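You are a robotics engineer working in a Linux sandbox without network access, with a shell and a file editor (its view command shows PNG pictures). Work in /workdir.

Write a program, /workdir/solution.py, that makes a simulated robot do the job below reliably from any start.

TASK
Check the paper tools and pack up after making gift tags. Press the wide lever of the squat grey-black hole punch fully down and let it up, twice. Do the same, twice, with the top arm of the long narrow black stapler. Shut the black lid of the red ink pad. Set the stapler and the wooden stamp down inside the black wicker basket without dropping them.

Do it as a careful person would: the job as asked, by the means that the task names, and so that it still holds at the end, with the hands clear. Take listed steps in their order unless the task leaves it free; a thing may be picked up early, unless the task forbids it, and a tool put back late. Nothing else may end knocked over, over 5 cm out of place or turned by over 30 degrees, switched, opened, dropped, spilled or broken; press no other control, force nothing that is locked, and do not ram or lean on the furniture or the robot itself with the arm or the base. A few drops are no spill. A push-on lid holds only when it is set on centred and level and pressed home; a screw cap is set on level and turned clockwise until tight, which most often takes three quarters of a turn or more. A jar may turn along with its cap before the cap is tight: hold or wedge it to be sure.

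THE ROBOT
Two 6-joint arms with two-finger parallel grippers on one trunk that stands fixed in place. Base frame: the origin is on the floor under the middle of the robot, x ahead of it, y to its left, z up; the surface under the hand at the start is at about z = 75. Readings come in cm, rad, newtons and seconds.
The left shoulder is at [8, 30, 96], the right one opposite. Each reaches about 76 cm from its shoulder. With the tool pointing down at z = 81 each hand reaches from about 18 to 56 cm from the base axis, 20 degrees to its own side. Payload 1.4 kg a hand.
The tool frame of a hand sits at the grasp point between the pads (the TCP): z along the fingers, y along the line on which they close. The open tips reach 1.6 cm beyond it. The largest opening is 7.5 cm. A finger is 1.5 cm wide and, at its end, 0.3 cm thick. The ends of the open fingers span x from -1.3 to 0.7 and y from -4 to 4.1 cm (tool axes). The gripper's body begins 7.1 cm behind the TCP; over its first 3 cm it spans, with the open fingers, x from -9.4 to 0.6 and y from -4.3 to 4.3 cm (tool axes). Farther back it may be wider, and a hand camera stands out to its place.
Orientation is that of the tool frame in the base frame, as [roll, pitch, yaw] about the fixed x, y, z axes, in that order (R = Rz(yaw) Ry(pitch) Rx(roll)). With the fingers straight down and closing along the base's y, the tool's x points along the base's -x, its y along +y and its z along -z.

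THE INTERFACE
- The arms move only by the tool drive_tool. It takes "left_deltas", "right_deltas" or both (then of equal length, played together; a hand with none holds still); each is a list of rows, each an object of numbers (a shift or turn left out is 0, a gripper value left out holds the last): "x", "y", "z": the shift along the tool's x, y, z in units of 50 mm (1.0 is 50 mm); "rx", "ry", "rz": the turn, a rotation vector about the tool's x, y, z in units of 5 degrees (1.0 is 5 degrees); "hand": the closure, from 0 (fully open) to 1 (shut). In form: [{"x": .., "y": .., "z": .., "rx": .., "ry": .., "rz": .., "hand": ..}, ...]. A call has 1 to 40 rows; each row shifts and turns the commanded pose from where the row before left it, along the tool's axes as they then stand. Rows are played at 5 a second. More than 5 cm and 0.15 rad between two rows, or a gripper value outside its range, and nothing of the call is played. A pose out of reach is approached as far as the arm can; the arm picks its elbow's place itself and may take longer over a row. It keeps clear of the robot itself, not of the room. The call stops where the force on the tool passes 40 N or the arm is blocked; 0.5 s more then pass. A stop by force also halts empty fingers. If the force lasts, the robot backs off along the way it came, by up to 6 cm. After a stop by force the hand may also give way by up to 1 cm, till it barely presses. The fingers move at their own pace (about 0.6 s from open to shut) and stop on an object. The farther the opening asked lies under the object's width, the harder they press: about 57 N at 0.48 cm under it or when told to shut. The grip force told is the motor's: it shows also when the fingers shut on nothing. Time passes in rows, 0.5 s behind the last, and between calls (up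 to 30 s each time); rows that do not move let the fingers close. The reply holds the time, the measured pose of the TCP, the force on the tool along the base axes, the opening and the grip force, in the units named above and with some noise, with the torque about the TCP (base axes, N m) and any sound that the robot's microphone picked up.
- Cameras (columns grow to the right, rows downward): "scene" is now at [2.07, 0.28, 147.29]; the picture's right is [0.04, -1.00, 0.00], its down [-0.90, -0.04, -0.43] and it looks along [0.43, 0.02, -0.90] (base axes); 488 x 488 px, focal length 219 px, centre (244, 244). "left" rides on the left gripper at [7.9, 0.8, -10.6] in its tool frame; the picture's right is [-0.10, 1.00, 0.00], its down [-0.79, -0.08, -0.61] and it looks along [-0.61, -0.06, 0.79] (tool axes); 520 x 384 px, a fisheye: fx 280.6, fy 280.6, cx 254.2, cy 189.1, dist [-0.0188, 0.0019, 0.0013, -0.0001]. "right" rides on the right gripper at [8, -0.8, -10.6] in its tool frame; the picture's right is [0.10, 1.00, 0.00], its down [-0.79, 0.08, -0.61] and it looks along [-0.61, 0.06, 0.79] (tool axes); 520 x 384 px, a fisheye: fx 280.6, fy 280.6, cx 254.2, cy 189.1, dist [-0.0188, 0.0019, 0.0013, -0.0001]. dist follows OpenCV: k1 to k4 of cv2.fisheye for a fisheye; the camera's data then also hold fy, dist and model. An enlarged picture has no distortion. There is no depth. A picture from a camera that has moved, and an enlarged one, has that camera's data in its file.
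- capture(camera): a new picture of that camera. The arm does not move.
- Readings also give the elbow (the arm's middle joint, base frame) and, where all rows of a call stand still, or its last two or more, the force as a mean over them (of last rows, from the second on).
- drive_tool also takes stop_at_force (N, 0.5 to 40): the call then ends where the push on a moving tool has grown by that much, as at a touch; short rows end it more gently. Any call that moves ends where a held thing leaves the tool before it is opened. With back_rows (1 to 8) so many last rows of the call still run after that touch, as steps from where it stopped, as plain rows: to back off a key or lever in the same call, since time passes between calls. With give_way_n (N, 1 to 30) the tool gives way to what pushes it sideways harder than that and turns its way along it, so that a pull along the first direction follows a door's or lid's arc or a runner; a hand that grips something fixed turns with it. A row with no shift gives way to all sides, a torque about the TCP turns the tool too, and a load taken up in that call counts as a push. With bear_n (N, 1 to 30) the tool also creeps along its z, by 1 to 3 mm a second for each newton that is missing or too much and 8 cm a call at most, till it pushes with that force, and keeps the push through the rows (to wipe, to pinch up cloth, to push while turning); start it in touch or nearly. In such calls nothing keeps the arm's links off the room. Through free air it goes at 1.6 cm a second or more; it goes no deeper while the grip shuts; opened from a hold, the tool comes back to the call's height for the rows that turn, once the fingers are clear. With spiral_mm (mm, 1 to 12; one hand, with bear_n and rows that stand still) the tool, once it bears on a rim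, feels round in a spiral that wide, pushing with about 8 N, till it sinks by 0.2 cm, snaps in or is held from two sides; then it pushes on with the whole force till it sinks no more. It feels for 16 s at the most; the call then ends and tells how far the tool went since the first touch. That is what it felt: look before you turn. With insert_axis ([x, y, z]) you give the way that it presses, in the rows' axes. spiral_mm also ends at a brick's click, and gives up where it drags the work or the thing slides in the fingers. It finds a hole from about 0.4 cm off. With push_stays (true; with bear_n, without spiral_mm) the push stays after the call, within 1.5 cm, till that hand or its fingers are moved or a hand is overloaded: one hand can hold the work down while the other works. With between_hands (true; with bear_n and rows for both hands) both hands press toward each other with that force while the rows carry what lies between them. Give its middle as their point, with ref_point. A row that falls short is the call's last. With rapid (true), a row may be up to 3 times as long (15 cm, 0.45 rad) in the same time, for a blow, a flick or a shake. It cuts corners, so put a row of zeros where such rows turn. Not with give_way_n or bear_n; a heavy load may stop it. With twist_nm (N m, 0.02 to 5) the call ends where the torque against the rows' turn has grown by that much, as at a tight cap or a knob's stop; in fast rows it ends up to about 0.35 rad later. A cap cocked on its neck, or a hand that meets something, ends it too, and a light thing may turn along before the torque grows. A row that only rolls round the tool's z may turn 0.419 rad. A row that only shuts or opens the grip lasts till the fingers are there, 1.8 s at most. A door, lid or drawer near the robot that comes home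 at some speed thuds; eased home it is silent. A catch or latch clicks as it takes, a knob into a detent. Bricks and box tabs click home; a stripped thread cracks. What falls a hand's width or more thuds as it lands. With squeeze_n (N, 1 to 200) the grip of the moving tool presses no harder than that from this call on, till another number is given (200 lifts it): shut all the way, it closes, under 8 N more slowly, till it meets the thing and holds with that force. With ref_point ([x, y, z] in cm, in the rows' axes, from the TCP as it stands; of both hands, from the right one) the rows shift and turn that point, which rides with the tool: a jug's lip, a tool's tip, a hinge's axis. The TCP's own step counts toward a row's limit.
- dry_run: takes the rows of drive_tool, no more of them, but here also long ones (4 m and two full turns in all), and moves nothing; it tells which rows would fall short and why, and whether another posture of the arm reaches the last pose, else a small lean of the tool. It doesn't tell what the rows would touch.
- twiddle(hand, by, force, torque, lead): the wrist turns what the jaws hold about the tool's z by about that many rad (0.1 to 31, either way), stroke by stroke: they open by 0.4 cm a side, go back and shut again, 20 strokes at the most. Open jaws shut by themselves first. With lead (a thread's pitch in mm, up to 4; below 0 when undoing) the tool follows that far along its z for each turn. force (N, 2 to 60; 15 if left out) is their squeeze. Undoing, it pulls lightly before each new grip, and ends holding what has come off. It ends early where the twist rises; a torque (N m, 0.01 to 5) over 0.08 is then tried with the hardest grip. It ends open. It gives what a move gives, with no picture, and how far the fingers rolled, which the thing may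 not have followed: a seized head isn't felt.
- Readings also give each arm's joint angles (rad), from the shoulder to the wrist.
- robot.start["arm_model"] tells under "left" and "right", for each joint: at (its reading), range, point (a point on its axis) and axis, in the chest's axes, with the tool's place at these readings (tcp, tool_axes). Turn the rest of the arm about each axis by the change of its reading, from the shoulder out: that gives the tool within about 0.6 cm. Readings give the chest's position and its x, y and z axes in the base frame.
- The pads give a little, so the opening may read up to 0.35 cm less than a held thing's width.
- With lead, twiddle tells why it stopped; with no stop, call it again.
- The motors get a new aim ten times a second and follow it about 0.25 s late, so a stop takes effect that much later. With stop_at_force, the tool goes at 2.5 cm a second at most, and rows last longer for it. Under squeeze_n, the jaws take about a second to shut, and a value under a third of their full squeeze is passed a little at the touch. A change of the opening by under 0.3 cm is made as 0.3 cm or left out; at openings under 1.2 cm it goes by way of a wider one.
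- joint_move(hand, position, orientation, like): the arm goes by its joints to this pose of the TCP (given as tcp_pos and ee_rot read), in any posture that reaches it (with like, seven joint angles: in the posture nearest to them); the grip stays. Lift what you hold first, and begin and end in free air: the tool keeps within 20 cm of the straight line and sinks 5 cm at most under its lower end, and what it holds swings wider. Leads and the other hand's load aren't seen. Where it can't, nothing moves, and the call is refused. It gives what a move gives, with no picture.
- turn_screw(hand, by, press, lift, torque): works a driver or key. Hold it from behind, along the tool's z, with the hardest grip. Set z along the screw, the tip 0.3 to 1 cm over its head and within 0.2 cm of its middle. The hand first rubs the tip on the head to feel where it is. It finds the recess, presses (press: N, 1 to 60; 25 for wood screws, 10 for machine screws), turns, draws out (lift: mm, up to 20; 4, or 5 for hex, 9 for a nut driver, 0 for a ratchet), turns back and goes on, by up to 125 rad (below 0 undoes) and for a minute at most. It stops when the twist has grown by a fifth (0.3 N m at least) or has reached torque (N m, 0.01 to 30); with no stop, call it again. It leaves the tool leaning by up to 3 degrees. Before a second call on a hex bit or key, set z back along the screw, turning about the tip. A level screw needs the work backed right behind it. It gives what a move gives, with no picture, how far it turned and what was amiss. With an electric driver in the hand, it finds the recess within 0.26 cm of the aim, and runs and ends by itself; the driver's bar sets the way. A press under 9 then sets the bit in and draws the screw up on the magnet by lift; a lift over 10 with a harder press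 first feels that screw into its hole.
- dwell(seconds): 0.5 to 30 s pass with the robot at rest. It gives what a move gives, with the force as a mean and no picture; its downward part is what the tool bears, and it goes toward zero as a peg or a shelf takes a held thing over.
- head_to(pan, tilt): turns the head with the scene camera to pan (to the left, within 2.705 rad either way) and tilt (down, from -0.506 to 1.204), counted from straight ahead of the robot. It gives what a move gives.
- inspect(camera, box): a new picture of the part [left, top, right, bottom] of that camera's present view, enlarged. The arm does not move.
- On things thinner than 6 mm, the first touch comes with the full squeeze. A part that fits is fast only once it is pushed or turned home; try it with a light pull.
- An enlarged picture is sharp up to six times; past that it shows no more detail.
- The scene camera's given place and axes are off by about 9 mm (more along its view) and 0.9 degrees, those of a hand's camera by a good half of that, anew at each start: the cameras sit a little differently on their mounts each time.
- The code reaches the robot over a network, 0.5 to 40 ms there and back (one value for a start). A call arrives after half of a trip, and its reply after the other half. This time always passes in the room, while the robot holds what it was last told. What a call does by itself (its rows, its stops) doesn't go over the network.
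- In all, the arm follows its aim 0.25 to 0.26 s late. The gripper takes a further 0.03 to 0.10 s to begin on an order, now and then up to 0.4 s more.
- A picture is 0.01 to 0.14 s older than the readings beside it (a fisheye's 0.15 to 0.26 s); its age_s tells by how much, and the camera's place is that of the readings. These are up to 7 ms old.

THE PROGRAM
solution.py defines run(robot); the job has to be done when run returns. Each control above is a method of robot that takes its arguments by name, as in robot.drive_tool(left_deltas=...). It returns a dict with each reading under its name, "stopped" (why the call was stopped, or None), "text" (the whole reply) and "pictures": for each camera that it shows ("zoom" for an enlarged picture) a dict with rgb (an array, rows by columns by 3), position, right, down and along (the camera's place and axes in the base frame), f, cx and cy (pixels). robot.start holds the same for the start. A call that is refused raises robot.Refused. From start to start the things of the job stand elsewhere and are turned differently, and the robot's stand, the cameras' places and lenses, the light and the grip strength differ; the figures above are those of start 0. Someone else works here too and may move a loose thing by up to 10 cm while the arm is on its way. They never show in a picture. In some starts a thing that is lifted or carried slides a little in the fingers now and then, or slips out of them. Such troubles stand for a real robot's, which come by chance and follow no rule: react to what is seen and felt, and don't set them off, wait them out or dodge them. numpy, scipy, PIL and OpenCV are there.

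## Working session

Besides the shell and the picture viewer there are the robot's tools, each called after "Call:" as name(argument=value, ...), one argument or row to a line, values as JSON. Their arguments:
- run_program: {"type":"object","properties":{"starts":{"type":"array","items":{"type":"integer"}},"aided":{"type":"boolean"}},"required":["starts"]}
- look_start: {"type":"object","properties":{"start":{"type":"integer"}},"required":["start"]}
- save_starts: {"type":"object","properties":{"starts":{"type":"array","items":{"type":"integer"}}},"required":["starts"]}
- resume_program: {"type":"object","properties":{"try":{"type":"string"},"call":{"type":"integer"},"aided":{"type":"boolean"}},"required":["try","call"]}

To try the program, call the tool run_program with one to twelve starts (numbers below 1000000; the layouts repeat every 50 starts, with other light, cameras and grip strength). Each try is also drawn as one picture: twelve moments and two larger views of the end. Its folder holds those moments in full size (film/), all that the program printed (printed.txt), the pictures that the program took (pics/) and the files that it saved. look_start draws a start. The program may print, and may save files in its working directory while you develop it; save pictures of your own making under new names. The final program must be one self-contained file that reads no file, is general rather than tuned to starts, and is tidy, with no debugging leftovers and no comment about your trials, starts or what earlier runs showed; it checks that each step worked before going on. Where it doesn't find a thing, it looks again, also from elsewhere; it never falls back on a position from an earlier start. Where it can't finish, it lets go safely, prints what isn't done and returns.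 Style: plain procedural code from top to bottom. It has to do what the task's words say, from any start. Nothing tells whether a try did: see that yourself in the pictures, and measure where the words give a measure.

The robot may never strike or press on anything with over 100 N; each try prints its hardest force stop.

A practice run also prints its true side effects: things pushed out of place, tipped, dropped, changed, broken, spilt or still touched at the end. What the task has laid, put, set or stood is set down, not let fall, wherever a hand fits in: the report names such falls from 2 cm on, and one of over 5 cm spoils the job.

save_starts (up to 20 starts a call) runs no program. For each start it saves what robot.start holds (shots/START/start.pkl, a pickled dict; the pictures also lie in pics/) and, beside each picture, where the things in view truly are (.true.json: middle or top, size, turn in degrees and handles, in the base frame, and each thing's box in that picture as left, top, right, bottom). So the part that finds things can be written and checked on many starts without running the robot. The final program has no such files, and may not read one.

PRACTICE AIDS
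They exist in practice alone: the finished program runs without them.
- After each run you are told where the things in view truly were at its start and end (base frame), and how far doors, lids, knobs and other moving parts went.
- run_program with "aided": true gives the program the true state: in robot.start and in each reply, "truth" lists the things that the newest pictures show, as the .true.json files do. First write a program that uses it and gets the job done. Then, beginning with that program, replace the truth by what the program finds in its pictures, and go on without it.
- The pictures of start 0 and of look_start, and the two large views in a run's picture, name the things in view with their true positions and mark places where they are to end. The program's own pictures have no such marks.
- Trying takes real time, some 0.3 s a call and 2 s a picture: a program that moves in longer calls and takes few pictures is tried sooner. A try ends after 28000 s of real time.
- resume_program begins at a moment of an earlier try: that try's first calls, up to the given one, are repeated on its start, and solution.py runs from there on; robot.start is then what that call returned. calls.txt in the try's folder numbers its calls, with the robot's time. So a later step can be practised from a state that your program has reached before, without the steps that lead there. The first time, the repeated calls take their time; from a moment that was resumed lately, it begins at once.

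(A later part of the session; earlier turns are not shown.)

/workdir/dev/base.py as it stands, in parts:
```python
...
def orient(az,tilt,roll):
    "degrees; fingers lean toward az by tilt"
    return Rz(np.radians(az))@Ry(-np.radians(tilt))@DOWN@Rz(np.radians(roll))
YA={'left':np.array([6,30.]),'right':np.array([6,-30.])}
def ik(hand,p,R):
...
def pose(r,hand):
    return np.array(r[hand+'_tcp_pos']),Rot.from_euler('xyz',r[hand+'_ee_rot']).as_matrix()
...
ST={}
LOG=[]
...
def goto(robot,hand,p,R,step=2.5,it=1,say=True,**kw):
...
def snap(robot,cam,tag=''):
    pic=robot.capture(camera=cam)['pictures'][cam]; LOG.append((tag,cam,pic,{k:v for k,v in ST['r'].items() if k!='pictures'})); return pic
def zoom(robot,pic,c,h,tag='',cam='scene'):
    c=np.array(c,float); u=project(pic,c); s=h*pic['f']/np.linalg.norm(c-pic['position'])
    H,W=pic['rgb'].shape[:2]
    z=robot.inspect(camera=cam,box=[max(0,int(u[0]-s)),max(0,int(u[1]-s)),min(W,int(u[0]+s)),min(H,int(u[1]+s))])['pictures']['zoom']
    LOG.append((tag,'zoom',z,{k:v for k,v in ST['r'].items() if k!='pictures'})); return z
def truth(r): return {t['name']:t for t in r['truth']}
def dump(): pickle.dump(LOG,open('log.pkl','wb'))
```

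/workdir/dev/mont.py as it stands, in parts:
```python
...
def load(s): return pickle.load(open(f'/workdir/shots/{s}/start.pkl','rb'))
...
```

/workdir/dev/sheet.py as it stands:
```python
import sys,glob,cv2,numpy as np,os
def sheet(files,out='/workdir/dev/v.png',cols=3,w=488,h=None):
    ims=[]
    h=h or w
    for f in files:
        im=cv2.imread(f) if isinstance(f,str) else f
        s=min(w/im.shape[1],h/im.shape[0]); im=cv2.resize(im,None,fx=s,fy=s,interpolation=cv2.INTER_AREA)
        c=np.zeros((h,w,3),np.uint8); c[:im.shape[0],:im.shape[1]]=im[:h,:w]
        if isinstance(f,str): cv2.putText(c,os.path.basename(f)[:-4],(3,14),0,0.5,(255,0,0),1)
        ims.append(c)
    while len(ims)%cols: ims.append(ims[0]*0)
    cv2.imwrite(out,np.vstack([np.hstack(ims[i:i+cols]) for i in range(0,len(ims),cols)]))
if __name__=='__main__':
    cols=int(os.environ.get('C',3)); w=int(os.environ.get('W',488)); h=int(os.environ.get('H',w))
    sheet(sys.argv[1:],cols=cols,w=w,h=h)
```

Call:
run_program(
  starts=[0,2],
  aided=true,
)

```text
start 0: the program ran to its end; ended at 45 s after 50 calls; force stops 0; side effects: none; picture: runs/007_start0/film.png
truly, at the start (base frame, cm): hole punch lever middle [38.0, -20.0, 80.8], turned to -0.0 degrees (shut 0.0, open 16.0); stapler arm middle [48.2, -5.5, 79.1], turned to -0.0 degrees (shut 0.0, open 9.0); ink pad lid middle [56.9, -24.0, 79.4], turned to 100.0 degrees (shut 0.0, open 180.0); stapler middle [48.2, -5.6, 76.6], turned 90.0 degrees; boo basket middle [50.0, 20.0, 84.6], turned 0.0 degrees; boo stamp middle [56.4, -4.0, 78.6], turned -75.0 degrees; hole punch middle [37.0, -20.0, 76.9], turned 90.0 degrees; ink pad middle [52.0, -24.0, 75.7], turned -90.0 degrees; pouch of peanut butter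 cups middle [65.5, -42.5, 84.7], turned -112.0 degrees; wooden gift tag middle [40.0, 60.0, 75.2], turned -90.0 degrees; wooden gift tag middle [60.0, 60.0, 75.2], turned -90.0 degrees; tumbler lid middle [63.5, -61.5, 92.0], turned -80.0 degrees; halloween tumbler middle [63.5, -61.5, 83.6], turned -80.0 degrees; bath bomb box flap middle [77.3, -17.2, 80.3], turned to 0.0 degrees (shut 0.0, open 150.0); black bath bomb box middle [74.8, -4.8, 80.4], turned -79.0 degrees; straw middle [55.8, -70.0, 75.4], turned -87.0 degrees
truly, at the end (base frame, cm): hole punch lever middle [38.0, -20.0, 80.8], turned to -0.0 degrees (shut 0.0, open 16.0); stapler arm middle [48.2, -5.4, 79.1], turned to -0.0 degrees (shut 0.0, open 9.0); ink pad lid middle [56.9, -24.0, 79.4], turned to 100.0 degrees (shut 0.0, open 180.0); stapler middle [48.2, -5.6, 76.6], turned 90.0 degrees; boo basket middle [50.0, 20.0, 84.6], turned 0.0 degrees; boo stamp middle [56.4, -4.0, 78.6], turned -75.0 degrees; hole punch middle [37.0, -20.0, 76.9], turned 90.0 degrees; ink pad middle [52.0, -24.0, 75.7], turned -90.0 degrees; black bath bomb box middle [74.8, -4.8, 80.4], turned -79.0 degrees; wooden gift tag middle [40.0, 60.0, 75.2], turned -90.0 degrees; bath bomb box flap middle [77.3, -17.2, 80.3], turned to 0.0 degrees (shut 0.0, open 150.0); candy corn plush toy middle [75.3, -0.8, 89.4]; navy box lid middle [85.6, -3.4, 86.2], turned -78.0 degrees; pouch of peanut butter cups middle [65.5, -42.5, 84.7], turned -112.0 degrees; wooden gift tag middle [60.0, 60.0, 75.2], turned -90.0 degrees
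truly, parts that move: hole punch lever turns from 0 (shut) to 16 (open) degrees: -0 at the start, -0 to 16 on the way, -0 at the end; stapler arm turns from 0 (shut) to 9 (open) degrees: -0 at the start, -0 to 9 on the way, -0 at the end; ink pad lid turns from 0 (shut) to 180 (open) degrees: 100 at the start, 100 to 100 on the way, 100 at the end; bath bomb box flap turns from 0 (shut) to 150 (open) degrees: 0 at the start, 0 to 0 on the way, 0 at the end
] err [ 0.1   0.03 -0.27] [-0.1  0.7  0.1] F [3.6, 2.0, 2.1]
right to [ 40.4 -20.1  84.8] err [0.11 0.21 0.71] [ 0.4 -1.2  0. ] F [-1.5, -0.3, 2.4]
right to [ 40.4 -20.1  84.8] err [-0.21 -0.08 -0.4 ] [-0.2  0.8 -0.2] F [-2.5, -0.6, 0.9]
0 [-0.11 -0.14  0.08] [-0.3  0.8 -0.2] [-3.6, -0.8, 1.1] -0.0
1 [-0.07 -0.14 -0.03] [-0.3  0.7 -0.2] [-1.1, 1.2, 4.0] 0.5
2 [ 0.13 -0.12 -0.47] [-0.3  0.2 -0.2] [-1.1, 0.4, 6.1] 3.8
3 [ 0.25 -0.13 -0.77] [-0.3  0.1 -0.2] [-3.0, -0.2, 8.2] 5.8
4 [ 0.38 -0.06 -1.07] [-0.3 -0.1 -0.1] [1.8, -0.2, 9.5] 8.5
5 [ 0.5  -0.11 -1.44] [-0.2 -0.4 -0.2] [-1.2, 0.2, 12.3] 11.7
6 [ 0.64 -0.11 -1.83] [-0.1 -0.8 -0.2] [-0.9, -0.1, 14.3] 15.0
7 [ 0.67 -0.11 -1.97] [-0.1 -1.1 -0.2] [-1.7, -0.1, 17.8] 16.0
8 [ 0.67 -0.09 -2.02] [-0.1 -1.1 -0.2] [-2.6, -0.2, 20.7] 16.0
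9 [ 0.7  -0.09 -2.07] [-0.1 -1.1 -0.2] [-3.4, -0.1, 25.9] 16.0
10 [ 0.65 -0.07 -2.14] [-0.1 -1.  -0.2] [-6.4, -1.7, 29.0] 16.0
11 [ 0.53 -0.15 -2.5 ] [-0.2 -0.5 -0.2] [-5.9, -1.5, 30.5] 16.0
12 [ 0.53 -0.14 -2.56] [-0.2 -0.5 -0.2] [-5.9, -0.8, 35.2] 16.0
13 [ 0.46 -0.15 -2.63] [-0.3 -0.4 -0.2] [-8.2, -1.3, 37.7] 16.0
right to [ 40.4 -20.1  93.8] err [-0.63 -0.19 -7.05] [-0.3  1.9  0.3] F [0.2, -0.2, -2.1]
right to [ 40.4 -20.1  93.8] err [ 0.01 -0.02 -0.15] [-0.   0.4  0.2] F [-0.3, 0.2, -3.4]
right to [47.8 -9.8 83.1] err [0.35 0.04 0.22] [ 0.2 -0.6 -0.1] F [-5.8, -1.5, 1.2]
right to [47.8 -9.8 83.1] err [ 0.03  0.   -0.1 ] [-0.2 -0.1  0.1] F [-6.4, -3.1, 0.6]
0 [-0.    0.06  0.55] [-0.1 -0.3  0.1] [-0.2, -1.0, 3.0] -0.0
1 [0.01 0.08 0.48] [-0.1 -0.3  0.1] [-3.7, -2.7, 4.6] -0.0
2 [0.02 0.04 0.41] [-0.2 -0.3  0.1] [0.7, -0.3, 7.2] 0.4
3 [ 0.03 -0.03  0.15] [-0.2 -0.5  0.1] [-0.7, 0.0, 9.8] 1.6
4 [ 0.01 -0.06 -0.06] [-0.2 -0.6  0.1] [-1.2, -0.2, 11.1] 2.5
5 [ 0.04 -0.12 -0.3 ] [-0.4 -0.5  0. ] [-1.5, -0.9, 13.9] 3.6
6 [ 0.03 -0.16 -0.58] [-0.5 -0.6 -0. ] [-4.4, -2.6, 14.1] 4.9
7 [ 0.05 -0.27 -0.83] [-0.6 -0.5 -0. ] [-5.6, -3.2, 16.9] 6.0
8 [ 0.04 -0.22 -1.03] [-0.7 -0.5 -0. ] [-2.9, -1.5, 19.1] 7.0
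9 [ 0.04 -0.27 -1.42] [-0.8 -0.5 -0.1] [-1.2, -1.0, 21.0] 8.9
10 [ 0.02 -0.26 -1.5 ] [-0.8 -0.5 -0.1] [-4.6, -2.7, 22.5] 9.0
11 [ 0.03 -0.26 -1.55] [-0.8 -0.5 -0.1] [-6.7, -3.5, 25.2] 9.0
12 [ 0.02 -0.21 -1.6 ] [-0.8 -0.5 -0.1] [-6.8, -4.7, 27.8] 9.0
13 [ 0.   -0.23 -1.74] [-0.9 -0.4 -0.1] [-6.8, -3.6, 31.9] 9.0
right to [47.8 -9.8 92.1] err [-0.59 -0.14 -8.42] [-1.   1.9  0.4] F [-5.8, -3.1, -3.0]
right to [47.8 -9.8 92.1] err [ 0.18  0.18 -0.46] [ 0.4  0.2 -0.1] F [-0.9, -0.3, -2.1]

start 2: the program ran to its end; ended at 44 s after 50 calls; force stops 0; side effects: none; picture: runs/007_start2/film.png
truly, at the start (base frame, cm): hole punch lever middle [48.0, -20.0, 80.8], turned to -0.0 degrees (shut 0.0, open 16.0); stapler arm middle [47.2, -6.2, 79.1], turned to -0.0 degrees (shut 0.0, open 9.0); ink pad lid middle [66.9, -24.0, 79.4], turned to 100.0 degrees (shut 0.0, open 180.0); stapler middle [47.1, -6.2, 76.6], turned 3.0 degrees; boo basket middle [51.7, 26.8, 84.6], turned -75.0 degrees; boo stamp middle [66.3, -0.5, 78.6], turned 17.0 degrees; hole punch middle [47.0, -20.0, 76.9], turned 90.0 degrees; ink pad middle [62.0, -24.0, 75.7], turned -90.0 degrees; wooden gift tag middle [50.0, 60.0, 75.2], turned -90.0 degrees; pouch of peanut butter cups middle [75.5, -42.5, 84.7], turned -112.0 degrees; wooden gift tag middle [70.0, 60.0, 75.2], turned -90.0 degrees
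truly, at the end (base frame, cm): hole punch lever middle [48.0, -20.0, 80.8], turned to -0.0 degrees (shut 0.0, open 16.0); stapler arm middle [47.3, -6.2, 79.1], turned to -0.0 degrees (shut 0.0, open 9.0); ink pad lid middle [66.9, -24.0, 79.4], turned to 100.0 degrees (shut 0.0, open 180.0); stapler middle [47.1, -6.2, 76.6], turned 3.0 degrees; boo basket middle [51.7, 26.8, 84.6], turned -75.0 degrees; boo stamp middle [66.3, -0.5, 78.6], turned 17.0 degrees; hole punch middle [47.0, -20.0, 76.9], turned 90.0 degrees; ink pad middle [62.0, -24.0, 75.7], turned -90.0 degrees; wooden gift tag middle [50.0, 60.0, 75.2], turned -90.0 degrees; black bath bomb box middle [84.8, -4.8, 80.4], turned -79.0 degrees
truly, parts that move: hole punch lever turns from 0 (shut) to 16 (open) degrees: -0 at the start, -0 to 16 on the way, -0 at the end; stapler arm turns from 0 (shut) to 9 (open) degrees: -0 at the start, -0 to 9 on the way, -0 at the end; ink pad lid turns from 0 (shut) to 180 (open) degrees: 100 at the start, 100 to 100 on the way, 100 at the end
left to [ 30.  45. 100.] err [-0.14  0.   -0.28] [0.1 1.2 0.3] F [2.1, 0.2, 1.2]
right to [ 50.4 -20.1  84.8] err [0.53 0.12 0.55] [ 0.2 -1.3  0.4] F [0.9, -0.5, 2.0]
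right to [ 50.4 -20.1  84.8] err [-0.05  0.03 -0.27] [-0.1  0.4  0.3] F [-6.9, -2.4, 0.9]
0 [0.01 0.07 0.23] [-0.1  0.4  0.3] [4.9, -0.1, 1.6] -0.0
1 [0.01 0.03 0.  ] [-0.   0.4  0.2] [2.0, 0.5, 4.4] 0.3
2 [ 0.16  0.04 -0.31] [-0.1 -0.1  0.2] [3.7, 0.2, 6.0] 2.5
3 [ 0.22  0.08 -0.48] [-0.  -0.3  0.2] [2.0, 0.6, 8.6] 3.7
4 [ 0.3   0.08 -0.7 ] [-0.1 -0.6  0.1] [5.1, 1.0, 10.7] 5.2
5 [ 0.36  0.05 -0.82] [-0.  -0.7  0.1] [-0.9, -0.3, 11.7] 5.9
6 [ 0.45  0.04 -1.05] [ 0.  -1.   0.2] [-1.5, -0.3, 13.2] 7.8
7 [ 0.5   0.1  -1.24] [-0.  -1.3  0.2] [1.2, 0.1, 14.9] 9.3
8 [ 0.57  0.1  -1.39] [ 0.  -1.5  0.2] [0.2, -1.2, 17.0] 10.3
9 [ 0.63  0.1  -1.63] [ 0.1 -1.8  0.2] [-3.3, -1.1, 18.2] 12.0
10 [ 0.68  0.11 -1.78] [ 0.1 -2.   0.1] [-0.8, -0.9, 19.9] 13.2
11 [ 0.74  0.11 -1.99] [ 0.1 -2.1  0.1] [0.1, -0.3, 21.3] 15.0
12 [ 0.77  0.14 -2.16] [ 0.1 -2.2  0.1] [-2.9, -0.4, 24.5] 16.0
13 [ 0.79  0.13 -2.2 ] [ 0.1 -2.3  0.1] [-2.2, -0.5, 26.5] 16.0
right to [ 50.4 -20.1  93.8] err [-0.45 -0.13 -6.8 ] [-0.5  2.8  0.1] F [-7.0, -1.1, -2.0]
right to [ 50.4 -20.1  93.8] err [ 0.11  0.05 -0.87] [-0.2  1.1  0.2] F [-1.8, -0.9, -1.5]
right to [42.8 -6.6 83.1] err [0.21 0.4  0.97] [ 0.8 -1.  -0.1] F [0.4, -0.4, 2.7]
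right to [42.8 -6.6 83.1] err [-0.09 -0.01  0.03] [ 0.1 -0.2  0.4] F [0.3, 1.4, 1.8]
0 [0.01 0.04 0.54] [ 0.2 -0.4  0.3] [0.9, 0.4, 3.7] 0.1
1 [0.01 0.04 0.5 ] [ 0.2 -0.4  0.3] [1.1, 1.3, 7.0] 0.1
2 [-0.07  0.06  0.25] [ 0.4 -0.4  0.4] [0.6, 0.9, 8.4] 1.3
3 [-0.12  0.06 -0.03] [ 0.5 -0.4  0.4] [0.2, 2.1, 11.1] 2.6
4 [-0.15  0.07 -0.1 ] [ 0.5 -0.4  0.4] [-2.3, -0.4, 12.7] 2.8
5 [-0.21  0.06 -0.43] [ 0.5 -0.1  0.4] [-4.6, -1.8, 14.6] 4.4
6 [-0.25  0.05 -0.75] [ 0.6 -0.1  0.5] [-2.2, -0.7, 17.5] 5.7
7 [-0.31  0.04 -1.  ] [ 0.6 -0.1  0.5] [-4.5, -0.3, 19.1] 7.0
8 [-0.34  0.08 -1.29] [0.7 0.1 0.5] [-4.3, -2.3, 20.7] 8.4
9 [-0.39  0.07 -1.45] [0.6 0.2 0.5] [-6.8, -3.9, 22.4] 9.0
10 [-0.38  0.07 -1.49] [0.6 0.2 0.5] [-7.3, -2.9, 25.9] 9.0
11 [-0.39  0.07 -1.58] [0.6 0.3 0.5] [-9.0, -3.5, 29.1] 9.0
12 [-0.5   0.   -1.98] [0.3 0.7 0.5] [-9.8, -5.5, 29.6] 9.0
13 [-0.5   0.01 -2.03] [0.3 0.7 0.5] [-11.7, -5.8, 34.7] 9.0
right to [42.8 -6.6 92.1] err [-0.37 -0.42 -8.51] [-1.4  0.9  0.1] F [3.4, 1.7, -2.3]
right to [42.8 -6.6 92.1] err [ 0.3  -0.19  0.2 ] [-0.2 -0.6 -0.4] F [0.5, 0.5, -2.7]
```

```bash
cd /workdir
cat > dev/e4.py <<'EOF'
def run(robot):
    ST['r']=robot.start; T=truth(robot.start)
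    for h,s in (('left',1),('right',-1)):
        p,R=pose(ST['r'],h)
        goto(robot,h,[p[0],p[1],101],orient(0,15 if p[0]<45 else 30,0),say=False)
        goto(robot,h,[29,49*s,101],orient(40*s,12,0),say=False)
    robot.head_to(pan=0.15,tilt=0.95)
    r=robot.capture(camera='scene'); T.update(truth(r))
    sc=snap(robot,'scene','all')
    for n,h in [('hole punch',11),('stapler',11),('ink pad',11),('boo stamp',8),('boo basket',28)]:
        zoom(robot,sc,T[n]['centre'],h,n)
    def view(hand,c,tag,el,dist,off=18,daz=0):
        c=np.array(c); d=c[:2]-YA[hand]; az=np.degrees(np.arctan2(d[1],d[0]))+daz
        v=-orient(az,90-el,0)[:,2]; cam=c+dist*v
        R=orient(az,90-el-38+off,0); p=cam-R@[8,0,-10.6]
        q,D=ik(hand,p,R)
        if D>51 or abs(q[3])>1.5: print('skip',tag,el,D,q[3]); return
        goto(robot,hand,p,R,say=False); robot.dwell(seconds=0.5); snap(robot,hand,tag)
    view('right',T['hole punch']['centre'],'hole punch',62,26)
    view('right',T['ink pad']['centre'],'ink pad',50,27)
    view('right',T['stapler']['centre'],'stapler',60,27)
    view('right',T['boo stamp']['centre'],'boo stamp',42,28)
    view('right',T['boo stamp']['centre'],'boo stamp',30,27)
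    p,R=pose(ST['r'],'right'); goto(robot,'right',p+[-5,-5,10],R,say=False)
    goto(robot,'right',[29,-49,101],orient(-40,12,0),say=False)
    view('left',T['boo basket']['centre'],'boo basket',62,38,off=10)
    view('left',T['stapler']['centre'],'stapler',55,32)
    LOG.append(('truth',None,T,None))
    dump()
EOF
cat dev/base.py dev/e4.py > solution.py
```

```text
(no output)
```

Call:
run_program(
  starts=[1,3,4,6,8,12,17,23],
  aided=true,
)

```text
start 1: the program ran to its end; ended at 31 s after 26 calls; force stops 0; side effects: none; picture: runs/008_start1/film.png
truly, at the start (base frame, cm): hole punch lever middle [48.0, -10.0, 80.8], turned to -0.0 degrees (shut 0.0, open 16.0); stapler arm middle [57.8, 8.6, 79.1], turned to -0.0 degrees (shut 0.0, open 9.0); ink pad lid middle [66.9, -14.0, 79.4], turned to 100.0 degrees (shut 0.0, open 180.0); stapler middle [57.7, 8.6, 76.6], turned 20.0 degrees; boo basket middle [54.1, 39.1, 84.6], turned 69.0 degrees; boo stamp middle [70.1, -1.7, 78.6], turned 71.0 degrees; hole punch middle [47.0, -10.0, 76.9], turned 90.0 degrees; ink pad middle [62.0, -14.0, 75.7], turned -90.0 degrees; pouch of peanut butter cups middle [75.5, -32.5, 84.7], turned -112.0 degrees; tumbler lid middle [73.5, -51.5, 92.0], turned -80.0 degrees; halloween tumbler middle [73.5, -51.5, 83.6], turned -80.0 degrees; straw middle [65.8, -60.0, 75.4], turned -87.0 degrees
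truly, at the end (base frame, cm): hole punch lever middle [48.0, -10.0, 80.8], turned to -0.0 degrees (shut 0.0, open 16.0); stapler arm middle [57.8, 8.6, 79.1], turned to -0.0 degrees (shut 0.0, open 9.0); ink pad lid middle [66.9, -14.0, 79.4], turned to 100.0 degrees (shut 0.0, open 180.0); stapler middle [57.7, 8.6, 76.6], turned 20.0 degrees; boo basket middle [54.1, 39.1, 84.6], turned 69.0 degrees; boo stamp middle [70.1, -1.7, 78.6], turned 71.0 degrees; hole punch middle [47.0, -10.0, 76.9], turned 90.0 degrees; ink pad middle [62.0, -14.0, 75.7], turned -90.0 degrees; black bath bomb box middle [84.8, 5.2, 80.4], turned -79.0 degrees; candy corn plush toy middle [85.3, 9.2, 89.4]; bath bomb box flap middle [87.3, -7.2, 80.3], turned to 0.0 degrees (shut 0.0, open 150.0)
truly, parts that move: hole punch lever turns from 0 (shut) to 16 (open) degrees: -0 at the start, -0 to -0 on the way, -0 at the end; stapler arm turns from 0 (shut) to 9 (open) degrees: -0 at the start, -0 to -0 on the way, -0 at the end; ink pad lid turns from 0 (shut) to 180 (open) degrees: 100 at the start, 100 to 100 on the way, 100 at the end; bath bomb box flap turns from 0 (shut) to 150 (open) degrees: 0 at the start, 0 to 0 on the way, 0 at the end
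skip stapler 60 62.00891114393701 1.473579602634779
skip boo stamp 42 55.28944700246864 1.1930117964575482
skip boo basket 62 54.676815877863184 2.0390530428221347

start 3: the program ran to its end; ended at 28 s after 29 calls; force stops 0; side effects: none; picture: runs/008_start3/film.png
truly, at the start (base frame, cm): hole punch lever middle [48.0, -30.0, 80.8], turned to -0.0 degrees (shut 0.0, open 16.0); stapler arm middle [49.5, -17.7, 79.1], turned to -0.0 degrees (shut 0.0, open 9.0); ink pad lid middle [66.9, -34.0, 79.4], turned to 100.0 degrees (shut 0.0, open 180.0); stapler middle [49.4, -17.6, 76.6], turned -29.0 degrees; boo basket middle [53.9, 23.3, 84.6], turned 165.0 degrees; boo stamp middle [65.1, -20.0, 78.6], turned -59.0 degrees; hole punch middle [47.0, -30.0, 76.9], turned 90.0 degrees; wooden gift tag middle [50.0, 50.0, 75.2], turned -90.0 degrees; ink pad middle [62.0, -34.0, 75.7], turned -90.0 degrees; pouch of peanut butter cups middle [75.5, -52.5, 84.7], turned -112.0 degrees
truly, at the end (base frame, cm): hole punch lever middle [48.0, -30.0, 80.8], turned to -0.0 degrees (shut 0.0, open 16.0); stapler arm middle [49.5, -17.7, 79.1], turned to -0.0 degrees (shut 0.0, open 9.0); ink pad lid middle [66.9, -34.0, 79.4], turned to 100.0 degrees (shut 0.0, open 180.0); stapler middle [49.4, -17.6, 76.6], turned -29.0 degrees; boo basket middle [53.9, 23.3, 84.6], turned 165.0 degrees; boo stamp middle [65.1, -20.0, 78.6], turned -59.0 degrees; wooden gift tag middle [50.0, 50.0, 75.2], turned -90.0 degrees; hole punch middle [47.0, -30.0, 76.9], turned 90.0 degrees; ink pad middle [62.0, -34.0, 75.7], turned -90.0 degrees
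truly, parts that move: hole punch lever turns from 0 (shut) to 16 (open) degrees: -0 at the start, -0 to -0 on the way, -0 at the end; stapler arm turns from 0 (shut) to 9 (open) degrees: -0 at the start, -0 to -0 on the way, -0 at the end; ink pad lid turns from 0 (shut) to 180 (open) degrees: 100 at the start, 100 to 100 on the way, 100 at the end; bath bomb box flap turns from 0 (shut) to 150 (open) degrees: 0 at the start, 0 to 0 on the way, 0 at the end
skip boo basket 62 54.23242494582814 2.0460940992958516
skip stapler 55 57.38040464558299 1.4810864925574305

start 4: the program ran to its end; ended at 27 s after 23 calls; force stops 0; side effects: none; picture: runs/008_start4/film.png
truly, at the start (base frame, cm): hole punch lever middle [48.0, -15.0, 80.8], turned to -0.0 degrees (shut 0.0, open 16.0); stapler arm middle [50.0, -0.3, 79.1], turned to -0.0 degrees (shut 0.0, open 9.0); ink pad lid middle [66.9, -19.0, 79.4], turned to 100.0 degrees (shut 0.0, open 180.0); stapler middle [49.9, -0.2, 76.6], turned -66.0 degrees; boo basket middle [52.4, 25.9, 84.6], turned 5.0 degrees; boo stamp middle [71.2, 6.3, 78.6], turned -101.0 degrees; hole punch middle [47.0, -15.0, 76.9], turned 90.0 degrees; ink pad middle [62.0, -19.0, 75.7], turned -90.0 degrees; pouch of peanut butter cups middle [75.5, -37.5, 84.7], turned -112.0 degrees; wooden gift tag middle [50.0, 65.0, 75.2], turned -90.0 degrees; tumbler lid middle [73.5, -56.5, 92.0], turned -80.0 degrees; halloween tumbler middle [73.5, -56.5, 83.6], turned -80.0 degrees
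truly, at the end (base frame, cm): hole punch lever middle [48.0, -15.0, 80.8], turned to -0.0 degrees (shut 0.0, open 16.0); stapler arm middle [50.0, -0.3, 79.1], turned to -0.0 degrees (shut 0.0, open 9.0); ink pad lid middle [66.9, -19.0, 79.4], turned to 100.0 degrees (shut 0.0, open 180.0); stapler middle [49.9, -0.2, 76.6], turned -66.0 degrees; boo basket middle [52.4, 25.9, 84.6], turned 5.0 degrees; boo stamp middle [71.2, 6.3, 78.6], turned -101.0 degrees; hole punch middle [47.0, -15.0, 76.9], turned 90.0 degrees; ink pad middle [62.0, -19.0, 75.7], turned -90.0 degrees; black bath bomb box middle [84.8, 0.2, 80.4], turned -79.0 degrees
truly, parts that move: hole punch lever turns from 0 (shut) to 16 (open) degrees: -0 at the start, -0 to -0 on the way, -0 at the end; stapler arm turns from 0 (shut) to 9 (open) degrees: -0 at the start, -0 to -0 on the way, -0 at the end; ink pad lid turns from 0 (shut) to 180 (open) degrees: 100 at the start, 100 to 100 on the way, 100 at the end; bath bomb box flap turns from 0 (shut) to 150 (open) degrees: 0 at the start, 0 to 0 on the way, 0 at the end
skip stapler 60 51.245240088950155 1.4200680314722005
skip boo stamp 42 59.586990042725894 1.166726225977166
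skip boo stamp 30 52.137425473086665 0.9115437324434632
skip boo basket 62 52.89762247121922 2.068235931368067

start 6: the program ran to its end; ended at 35 s after 29 calls; force stops 0; side effects: none; picture: runs/008_start6/film.png
truly, at the start (base frame, cm): hole punch lever middle [48.0, -15.0, 80.8], turned to -0.0 degrees (shut 0.0, open 16.0); stapler arm middle [43.9, -1.0, 79.1], turned to -0.0 degrees (shut 0.0, open 9.0); ink pad lid middle [66.9, -19.0, 79.4], turned to 100.0 degrees (shut 0.0, open 180.0); stapler middle [43.8, -1.0, 76.6], turned 7.0 degrees; boo basket middle [53.7, 33.5, 84.6], turned -11.0 degrees; boo stamp middle [70.7, 0.0, 78.6], turned 180.0 degrees; hole punch middle [47.0, -15.0, 76.9], turned 90.0 degrees; ink pad middle [62.0, -19.0, 75.7], turned -90.0 degrees; pouch of peanut butter cups middle [75.5, -37.5, 84.7], turned -112.0 degrees; wooden gift tag middle [50.0, 65.0, 75.2], turned -90.0 degrees; tumbler lid middle [73.5, -56.5, 92.0], turned -80.0 degrees; halloween tumbler middle [73.5, -56.5, 83.6], turned -80.0 degrees
truly, at the end (base frame, cm): hole punch lever middle [48.0, -15.0, 80.8], turned to -0.0 degrees (shut 0.0, open 16.0); stapler arm middle [43.9, -1.0, 79.1], turned to -0.0 degrees (shut 0.0, open 9.0); ink pad lid middle [66.9, -19.0, 79.4], turned to 100.0 degrees (shut 0.0, open 180.0); stapler middle [43.8, -1.0, 76.6], turned 7.0 degrees; boo basket middle [53.7, 33.5, 84.6], turned -11.0 degrees; boo stamp middle [70.7, 0.0, 78.6], turned 180.0 degrees; hole punch middle [47.0, -15.0, 76.9], turned 90.0 degrees; ink pad middle [62.0, -19.0, 75.7], turned -90.0 degrees
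truly, parts that move: hole punch lever turns from 0 (shut) to 16 (open) degrees: -0 at the start, -0 to -0 on the way, -0 at the end; stapler arm turns from 0 (shut) to 9 (open) degrees: -0 at the start, -0 to -0 on the way, -0 at the end; ink pad lid turns from 0 (shut) to 180 (open) degrees: 100 at the start, 100 to 100 on the way, 100 at the end; bath bomb box flap turns from 0 (shut) to 150 (open) degrees: 0 at the start, 0 to 0 on the way, 0 at the end
skip boo stamp 42 56.462584561045 1.1854142662301224
skip boo basket 62 53.827424625611975 2.052650910781293

start 8: the program ran to its end; ended at 37 s after 32 calls; force stops 0; side effects: none; picture: runs/008_start8/film.png
truly, at the start (base frame, cm): hole punch lever middle [38.0, -10.0, 80.8], turned to -0.0 degrees (shut 0.0, open 16.0); stapler arm middle [35.0, 9.5, 79.1], turned to -0.0 degrees (shut 0.0, open 9.0); ink pad lid middle [56.9, -14.0, 79.4], turned to 100.0 degrees (shut 0.0, open 180.0); stapler middle [35.1, 9.4, 76.6], turned 155.0 degrees; boo basket middle [47.8, 41.9, 84.6], turned -153.0 degrees; boo stamp middle [56.7, 10.4, 78.6], turned 162.0 degrees; hole punch middle [37.0, -10.0, 76.9], turned 90.0 degrees; ink pad middle [52.0, -14.0, 75.7], turned -90.0 degrees; pouch of peanut butter cups middle [65.5, -32.5, 84.7], turned -112.0 degrees; tumbler lid middle [63.5, -51.5, 92.0], turned -80.0 degrees; halloween tumbler middle [63.5, -51.5, 83.6], turned -80.0 degrees; straw middle [55.8, -60.0, 75.4], turned -87.0 degrees; wooden gift tag middle [40.0, 70.0, 75.2], turned -90.0 degrees; pouch of crispy chocolates middle [80.0, -41.5, 84.5], turned -102.0 degrees; black bath bomb box middle [74.8, 5.2, 80.4], turned -79.0 degrees
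truly, at the end (base frame, cm): hole punch lever middle [38.0, -10.0, 80.8], turned to -0.0 degrees (shut 0.0, open 16.0); stapler arm middle [35.0, 9.5, 79.1], turned to -0.0 degrees (shut 0.0, open 9.0); ink pad lid middle [56.9, -14.0, 79.4], turned to 100.0 degrees (shut 0.0, open 180.0); stapler middle [35.1, 9.4, 76.6], turned 155.0 degrees; boo basket middle [47.8, 41.9, 84.6], turned -153.0 degrees; boo stamp middle [56.7, 10.4, 78.6], turned 162.0 degrees; hole punch middle [37.0, -10.0, 76.9], turned 90.0 degrees; tumbler lid middle [63.5, -51.5, 92.0], turned -80.0 degrees; straw middle [55.8, -60.0, 75.4], turned -87.0 degrees; halloween tumbler middle [63.5, -51.5, 83.6], turned -80.0 degrees; ink pad middle [52.0, -14.0, 75.7], turned -90.0 degrees; pouch of peanut butter cups middle [65.5, -32.5, 84.7], turned -112.0 degrees
truly, parts that move: hole punch lever turns from 0 (shut) to 16 (open) degrees: -0 at the start, -0 to -0 on the way, -0 at the end; stapler arm turns from 0 (shut) to 9 (open) degrees: -0 at the start, -0 to -0 on the way, -0 at the end; ink pad lid turns from 0 (shut) to 180 (open) degrees: 100 at the start, 100 to 100 on the way, 100 at the end; bath bomb box flap turns from 0 (shut) to 150 (open) degrees: 0 at the start, 0 to 0 on the way, 0 at the end
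skip boo basket 62 50.632000717943285 1.9091281999800165

start 12: the program ran to its end; ended at 31 s after 26 calls; force stops 0; side effects: none; picture: runs/008_start12/film.png
truly, at the start (base frame, cm): hole punch lever middle [43.0, -10.0, 80.8], turned to -0.0 degrees (shut 0.0, open 16.0); stapler arm middle [45.6, 4.9, 79.1], turned to -0.0 degrees (shut 0.0, open 9.0); ink pad lid middle [61.9, -14.0, 79.4], turned to 100.0 degrees (shut 0.0, open 180.0); stapler middle [45.6, 5.0, 76.6], turned -104.0 degrees; boo basket middle [55.0, 30.0, 84.6], turned 0.0 degrees; boo stamp middle [62.0, 10.4, 78.6], turned 133.0 degrees; hole punch middle [42.0, -10.0, 76.9], turned 90.0 degrees; ink pad middle [57.0, -14.0, 75.7], turned -90.0 degrees; pouch of peanut butter cups middle [70.5, -32.5, 84.7], turned -112.0 degrees; tumbler lid middle [68.5, -51.5, 92.0], turned -80.0 degrees; halloween tumbler middle [68.5, -51.5, 83.6], turned -80.0 degrees; straw middle [60.8, -60.0, 75.4], turned -87.0 degrees; wooden gift tag middle [45.0, 70.0, 75.2], turned -90.0 degrees
truly, at the end (base frame, cm): hole punch lever middle [43.0, -10.0, 80.8], turned to -0.0 degrees (shut 0.0, open 16.0); stapler arm middle [45.6, 4.9, 79.1], turned to -0.0 degrees (shut 0.0, open 9.0); ink pad lid middle [61.9, -14.0, 79.4], turned to 100.0 degrees (shut 0.0, open 180.0); stapler middle [45.6, 5.0, 76.6], turned -104.0 degrees; boo basket middle [55.0, 30.0, 84.6], turned 0.0 degrees; boo stamp middle [62.0, 10.4, 78.6], turned 133.0 degrees; hole punch middle [42.0, -10.0, 76.9], turned 90.0 degrees; ink pad middle [57.0, -14.0, 75.7], turned -90.0 degrees; tumbler lid middle [68.5, -51.5, 92.0], turned -80.0 degrees; straw middle [60.8, -60.0, 75.4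], turned -87.0 degrees; halloween tumbler middle [68.5, -51.5, 83.6], turned -80.0 degrees; black bath bomb box middle [79.8, 5.2, 80.4], turned -79.0 degrees
truly, parts that move: hole punch lever turns from 0 (shut) to 16 (open) degrees: -0 at the start, -0 to -0 on the way, -0 at the end; stapler arm turns from 0 (shut) to 9 (open) degrees: -0 at the start, -0 to -0 on the way, -0 at the end; ink pad lid turns from 0 (shut) to 180 (open) degrees: 100 at the start, 100 to 100 on the way, 100 at the end; bath bomb box flap turns from 0 (shut) to 150 (open) degrees: 0 at the start, 0 to 0 on the way, 0 at the end
skip stapler 60 51.05217310727662 1.3930647613415288
skip boo stamp 42 54.33521966449378 1.1994500698841368
skip boo basket 62 54.7123330980078 2.0384970532849023

start 17: the program ran to its end; ended at 35 s after 32 calls; force stops 0; side effects: none; picture: runs/008_start17/film.png
truly, at the start (base frame, cm): hole punch lever middle [43.0, -20.0, 80.8], turned to -0.0 degrees (shut 0.0, open 16.0); stapler arm middle [41.1, -8.7, 79.1], turned to -0.0 degrees (shut 0.0, open 9.0); ink pad lid middle [61.9, -24.0, 79.4], turned to 100.0 degrees (shut 0.0, open 180.0); stapler middle [41.0, -8.7, 76.6], turned 3.0 degrees; boo basket middle [56.3, 26.5, 84.6], turned -179.0 degrees; boo stamp middle [60.3, 0.6, 78.6], turned -4.0 degrees; hole punch middle [42.0, -20.0, 76.9], turned 90.0 degrees; ink pad middle [57.0, -24.0, 75.7], turned -90.0 degrees; wooden gift tag middle [45.0, 60.0, 75.2], turned -90.0 degrees; pouch of peanut butter cups middle [70.5, -42.5, 84.7], turned -112.0 degrees; wooden gift tag middle [65.0, 60.0, 75.2], turned -90.0 degrees; tumbler lid middle [68.5, -61.5, 92.0], turned -80.0 degrees; halloween tumbler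 middle [68.5, -61.5, 83.6], turned -80.0 degrees
truly, at the end (base frame, cm): hole punch lever middle [43.0, -20.0, 80.8], turned to -0.0 degrees (shut 0.0, open 16.0); stapler arm middle [41.1, -8.7, 79.1], turned to -0.0 degrees (shut 0.0, open 9.0); ink pad lid middle [61.9, -24.0, 79.4], turned to 100.0 degrees (shut 0.0, open 180.0); stapler middle [41.0, -8.7, 76.6], turned 3.0 degrees; boo basket middle [56.3, 26.5, 84.6], turned -179.0 degrees; boo stamp middle [60.3, 0.6, 78.6], turned -4.0 degrees; hole punch middle [42.0, -20.0, 76.9], turned 90.0 degrees; ink pad middle [57.0, -24.0, 75.7], turned -90.0 degrees; tumbler lid middle [68.5, -61.5, 92.0], turned -80.0 degrees
truly, parts that move: hole punch lever turns from 0 (shut) to 16 (open) degrees: -0 at the start, -0 to -0 on the way, -0 at the end; stapler arm turns from 0 (shut) to 9 (open) degrees: -0 at the start, -0 to -0 on the way, -0 at the end; ink pad lid turns from 0 (shut) to 180 (open) degrees: 100 at the start, 100 to 100 on the way, 100 at the end; bath bomb box flap turns from 0 (shut) to 150 (open) degrees: 0 at the start, 0 to 0 on the way, 0 at the end
skip boo basket 62 55.80012826304169 2.0219320296812193

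start 23: the program ran to its end; ended at 35 s after 29 calls; force stops 0; side effects: none; picture: runs/008_start23/film.png
truly, at the start (base frame, cm): hole punch lever middle [43.0, -15.0, 80.8], turned to -0.0 degrees (shut 0.0, open 16.0); stapler arm middle [39.7, 1.0, 79.1], turned to -0.0 degrees (shut 0.0, open 9.0); ink pad lid middle [61.9, -19.0, 79.4], turned to 100.0 degrees (shut 0.0, open 180.0); stapler middle [39.6, 0.9, 76.6], turned 23.0 degrees; boo basket middle [50.3, 37.0, 84.6], turned 167.0 degrees; boo stamp middle [62.5, 6.7, 78.6], turned 111.0 degrees; hole punch middle [42.0, -15.0, 76.9], turned 90.0 degrees; ink pad middle [57.0, -19.0, 75.7], turned -90.0 degrees; pouch of peanut butter cups middle [70.5, -37.5, 84.7], turned -112.0 degrees; wooden gift tag middle [45.0, 65.0, 75.2], turned -90.0 degrees; halloween tumbler middle [68.5, -56.5, 83.6], turned -80.0 degrees; tumbler lid middle [68.5, -56.5, 92.0], turned -80.0 degrees; wooden gift tag middle [65.0, 65.0, 75.2], turned -90.0 degrees; black bath bomb box middle [79.8, 0.2, 80.4], turned -79.0 degrees; straw middle [60.8, -65.0, 75.4], turned -87.0 degrees
truly, at the end (base frame, cm): hole punch lever middle [43.0, -15.0, 80.8], turned to -0.0 degrees (shut 0.0, open 16.0); stapler arm middle [39.7, 1.0, 79.1], turned to -0.0 degrees (shut 0.0, open 9.0); ink pad lid middle [61.9, -19.0, 79.4], turned to 100.0 degrees (shut 0.0, open 180.0); stapler middle [39.6, 0.9, 76.6], turned 23.0 degrees; boo basket middle [50.3, 37.0, 84.6], turned 167.0 degrees; boo stamp middle [62.5, 6.7, 78.6], turned 111.0 degrees; hole punch middle [42.0, -15.0, 76.9], turned 90.0 degrees; ink pad middle [57.0, -19.0, 75.7], turned -90.0 degrees; tumbler lid middle [68.5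, -56.5, 92.0], turned -80.0 degrees; halloween tumbler middle [68.5, -56.5, 83.6], turned -80.0 degrees; straw middle [60.8, -65.0, 75.4], turned -87.0 degrees
truly, parts that move: hole punch lever turns from 0 (shut) to 16 (open) degrees: -0 at the start, -0 to -0 on the way, -0 at the end; stapler arm turns from 0 (shut) to 9 (open) degrees: -0 at the start, -0 to -0 on the way, -0 at the end; ink pad lid turns from 0 (shut) to 180 (open) degrees: 100 at the start, 100 to 100 on the way, 100 at the end; bath bomb box flap turns from 0 (shut) to 150 (open) degrees: 0 at the start, 0 to 0 on the way, 0 at the end
skip boo stamp 42 52.76587059091158 1.2105816756880787
skip boo basket 62 51.6294790594611 2.090785933612828
```

```bash
cd /workdir
cat > dev/t2.py <<'EOF'
import sys; sys.path.insert(0,'/workdir/dev')
from base import *; from sheet import sheet
ims=[]
for s in [1,4,6,8,17]:
    L=pickle.load(open(f'runs/008_start{s}/log.pkl','rb'))
    ims+=[pic['rgb'][...,::-1].copy() for tag,cam,pic,r in L if cam=='zoom' and tag in('stapler','boo stamp','boo basket')]
    h=[pic['rgb'][...,::-1].copy() for tag,cam,pic,r in L if cam in('right','left') and tag in('stapler','boo stamp')]
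    ims+=[h[0],h[-1]]
sheet(ims,cols=5,w=330,h=300)
EOF
python3 dev/t2.py
```

```text
(no output)
```

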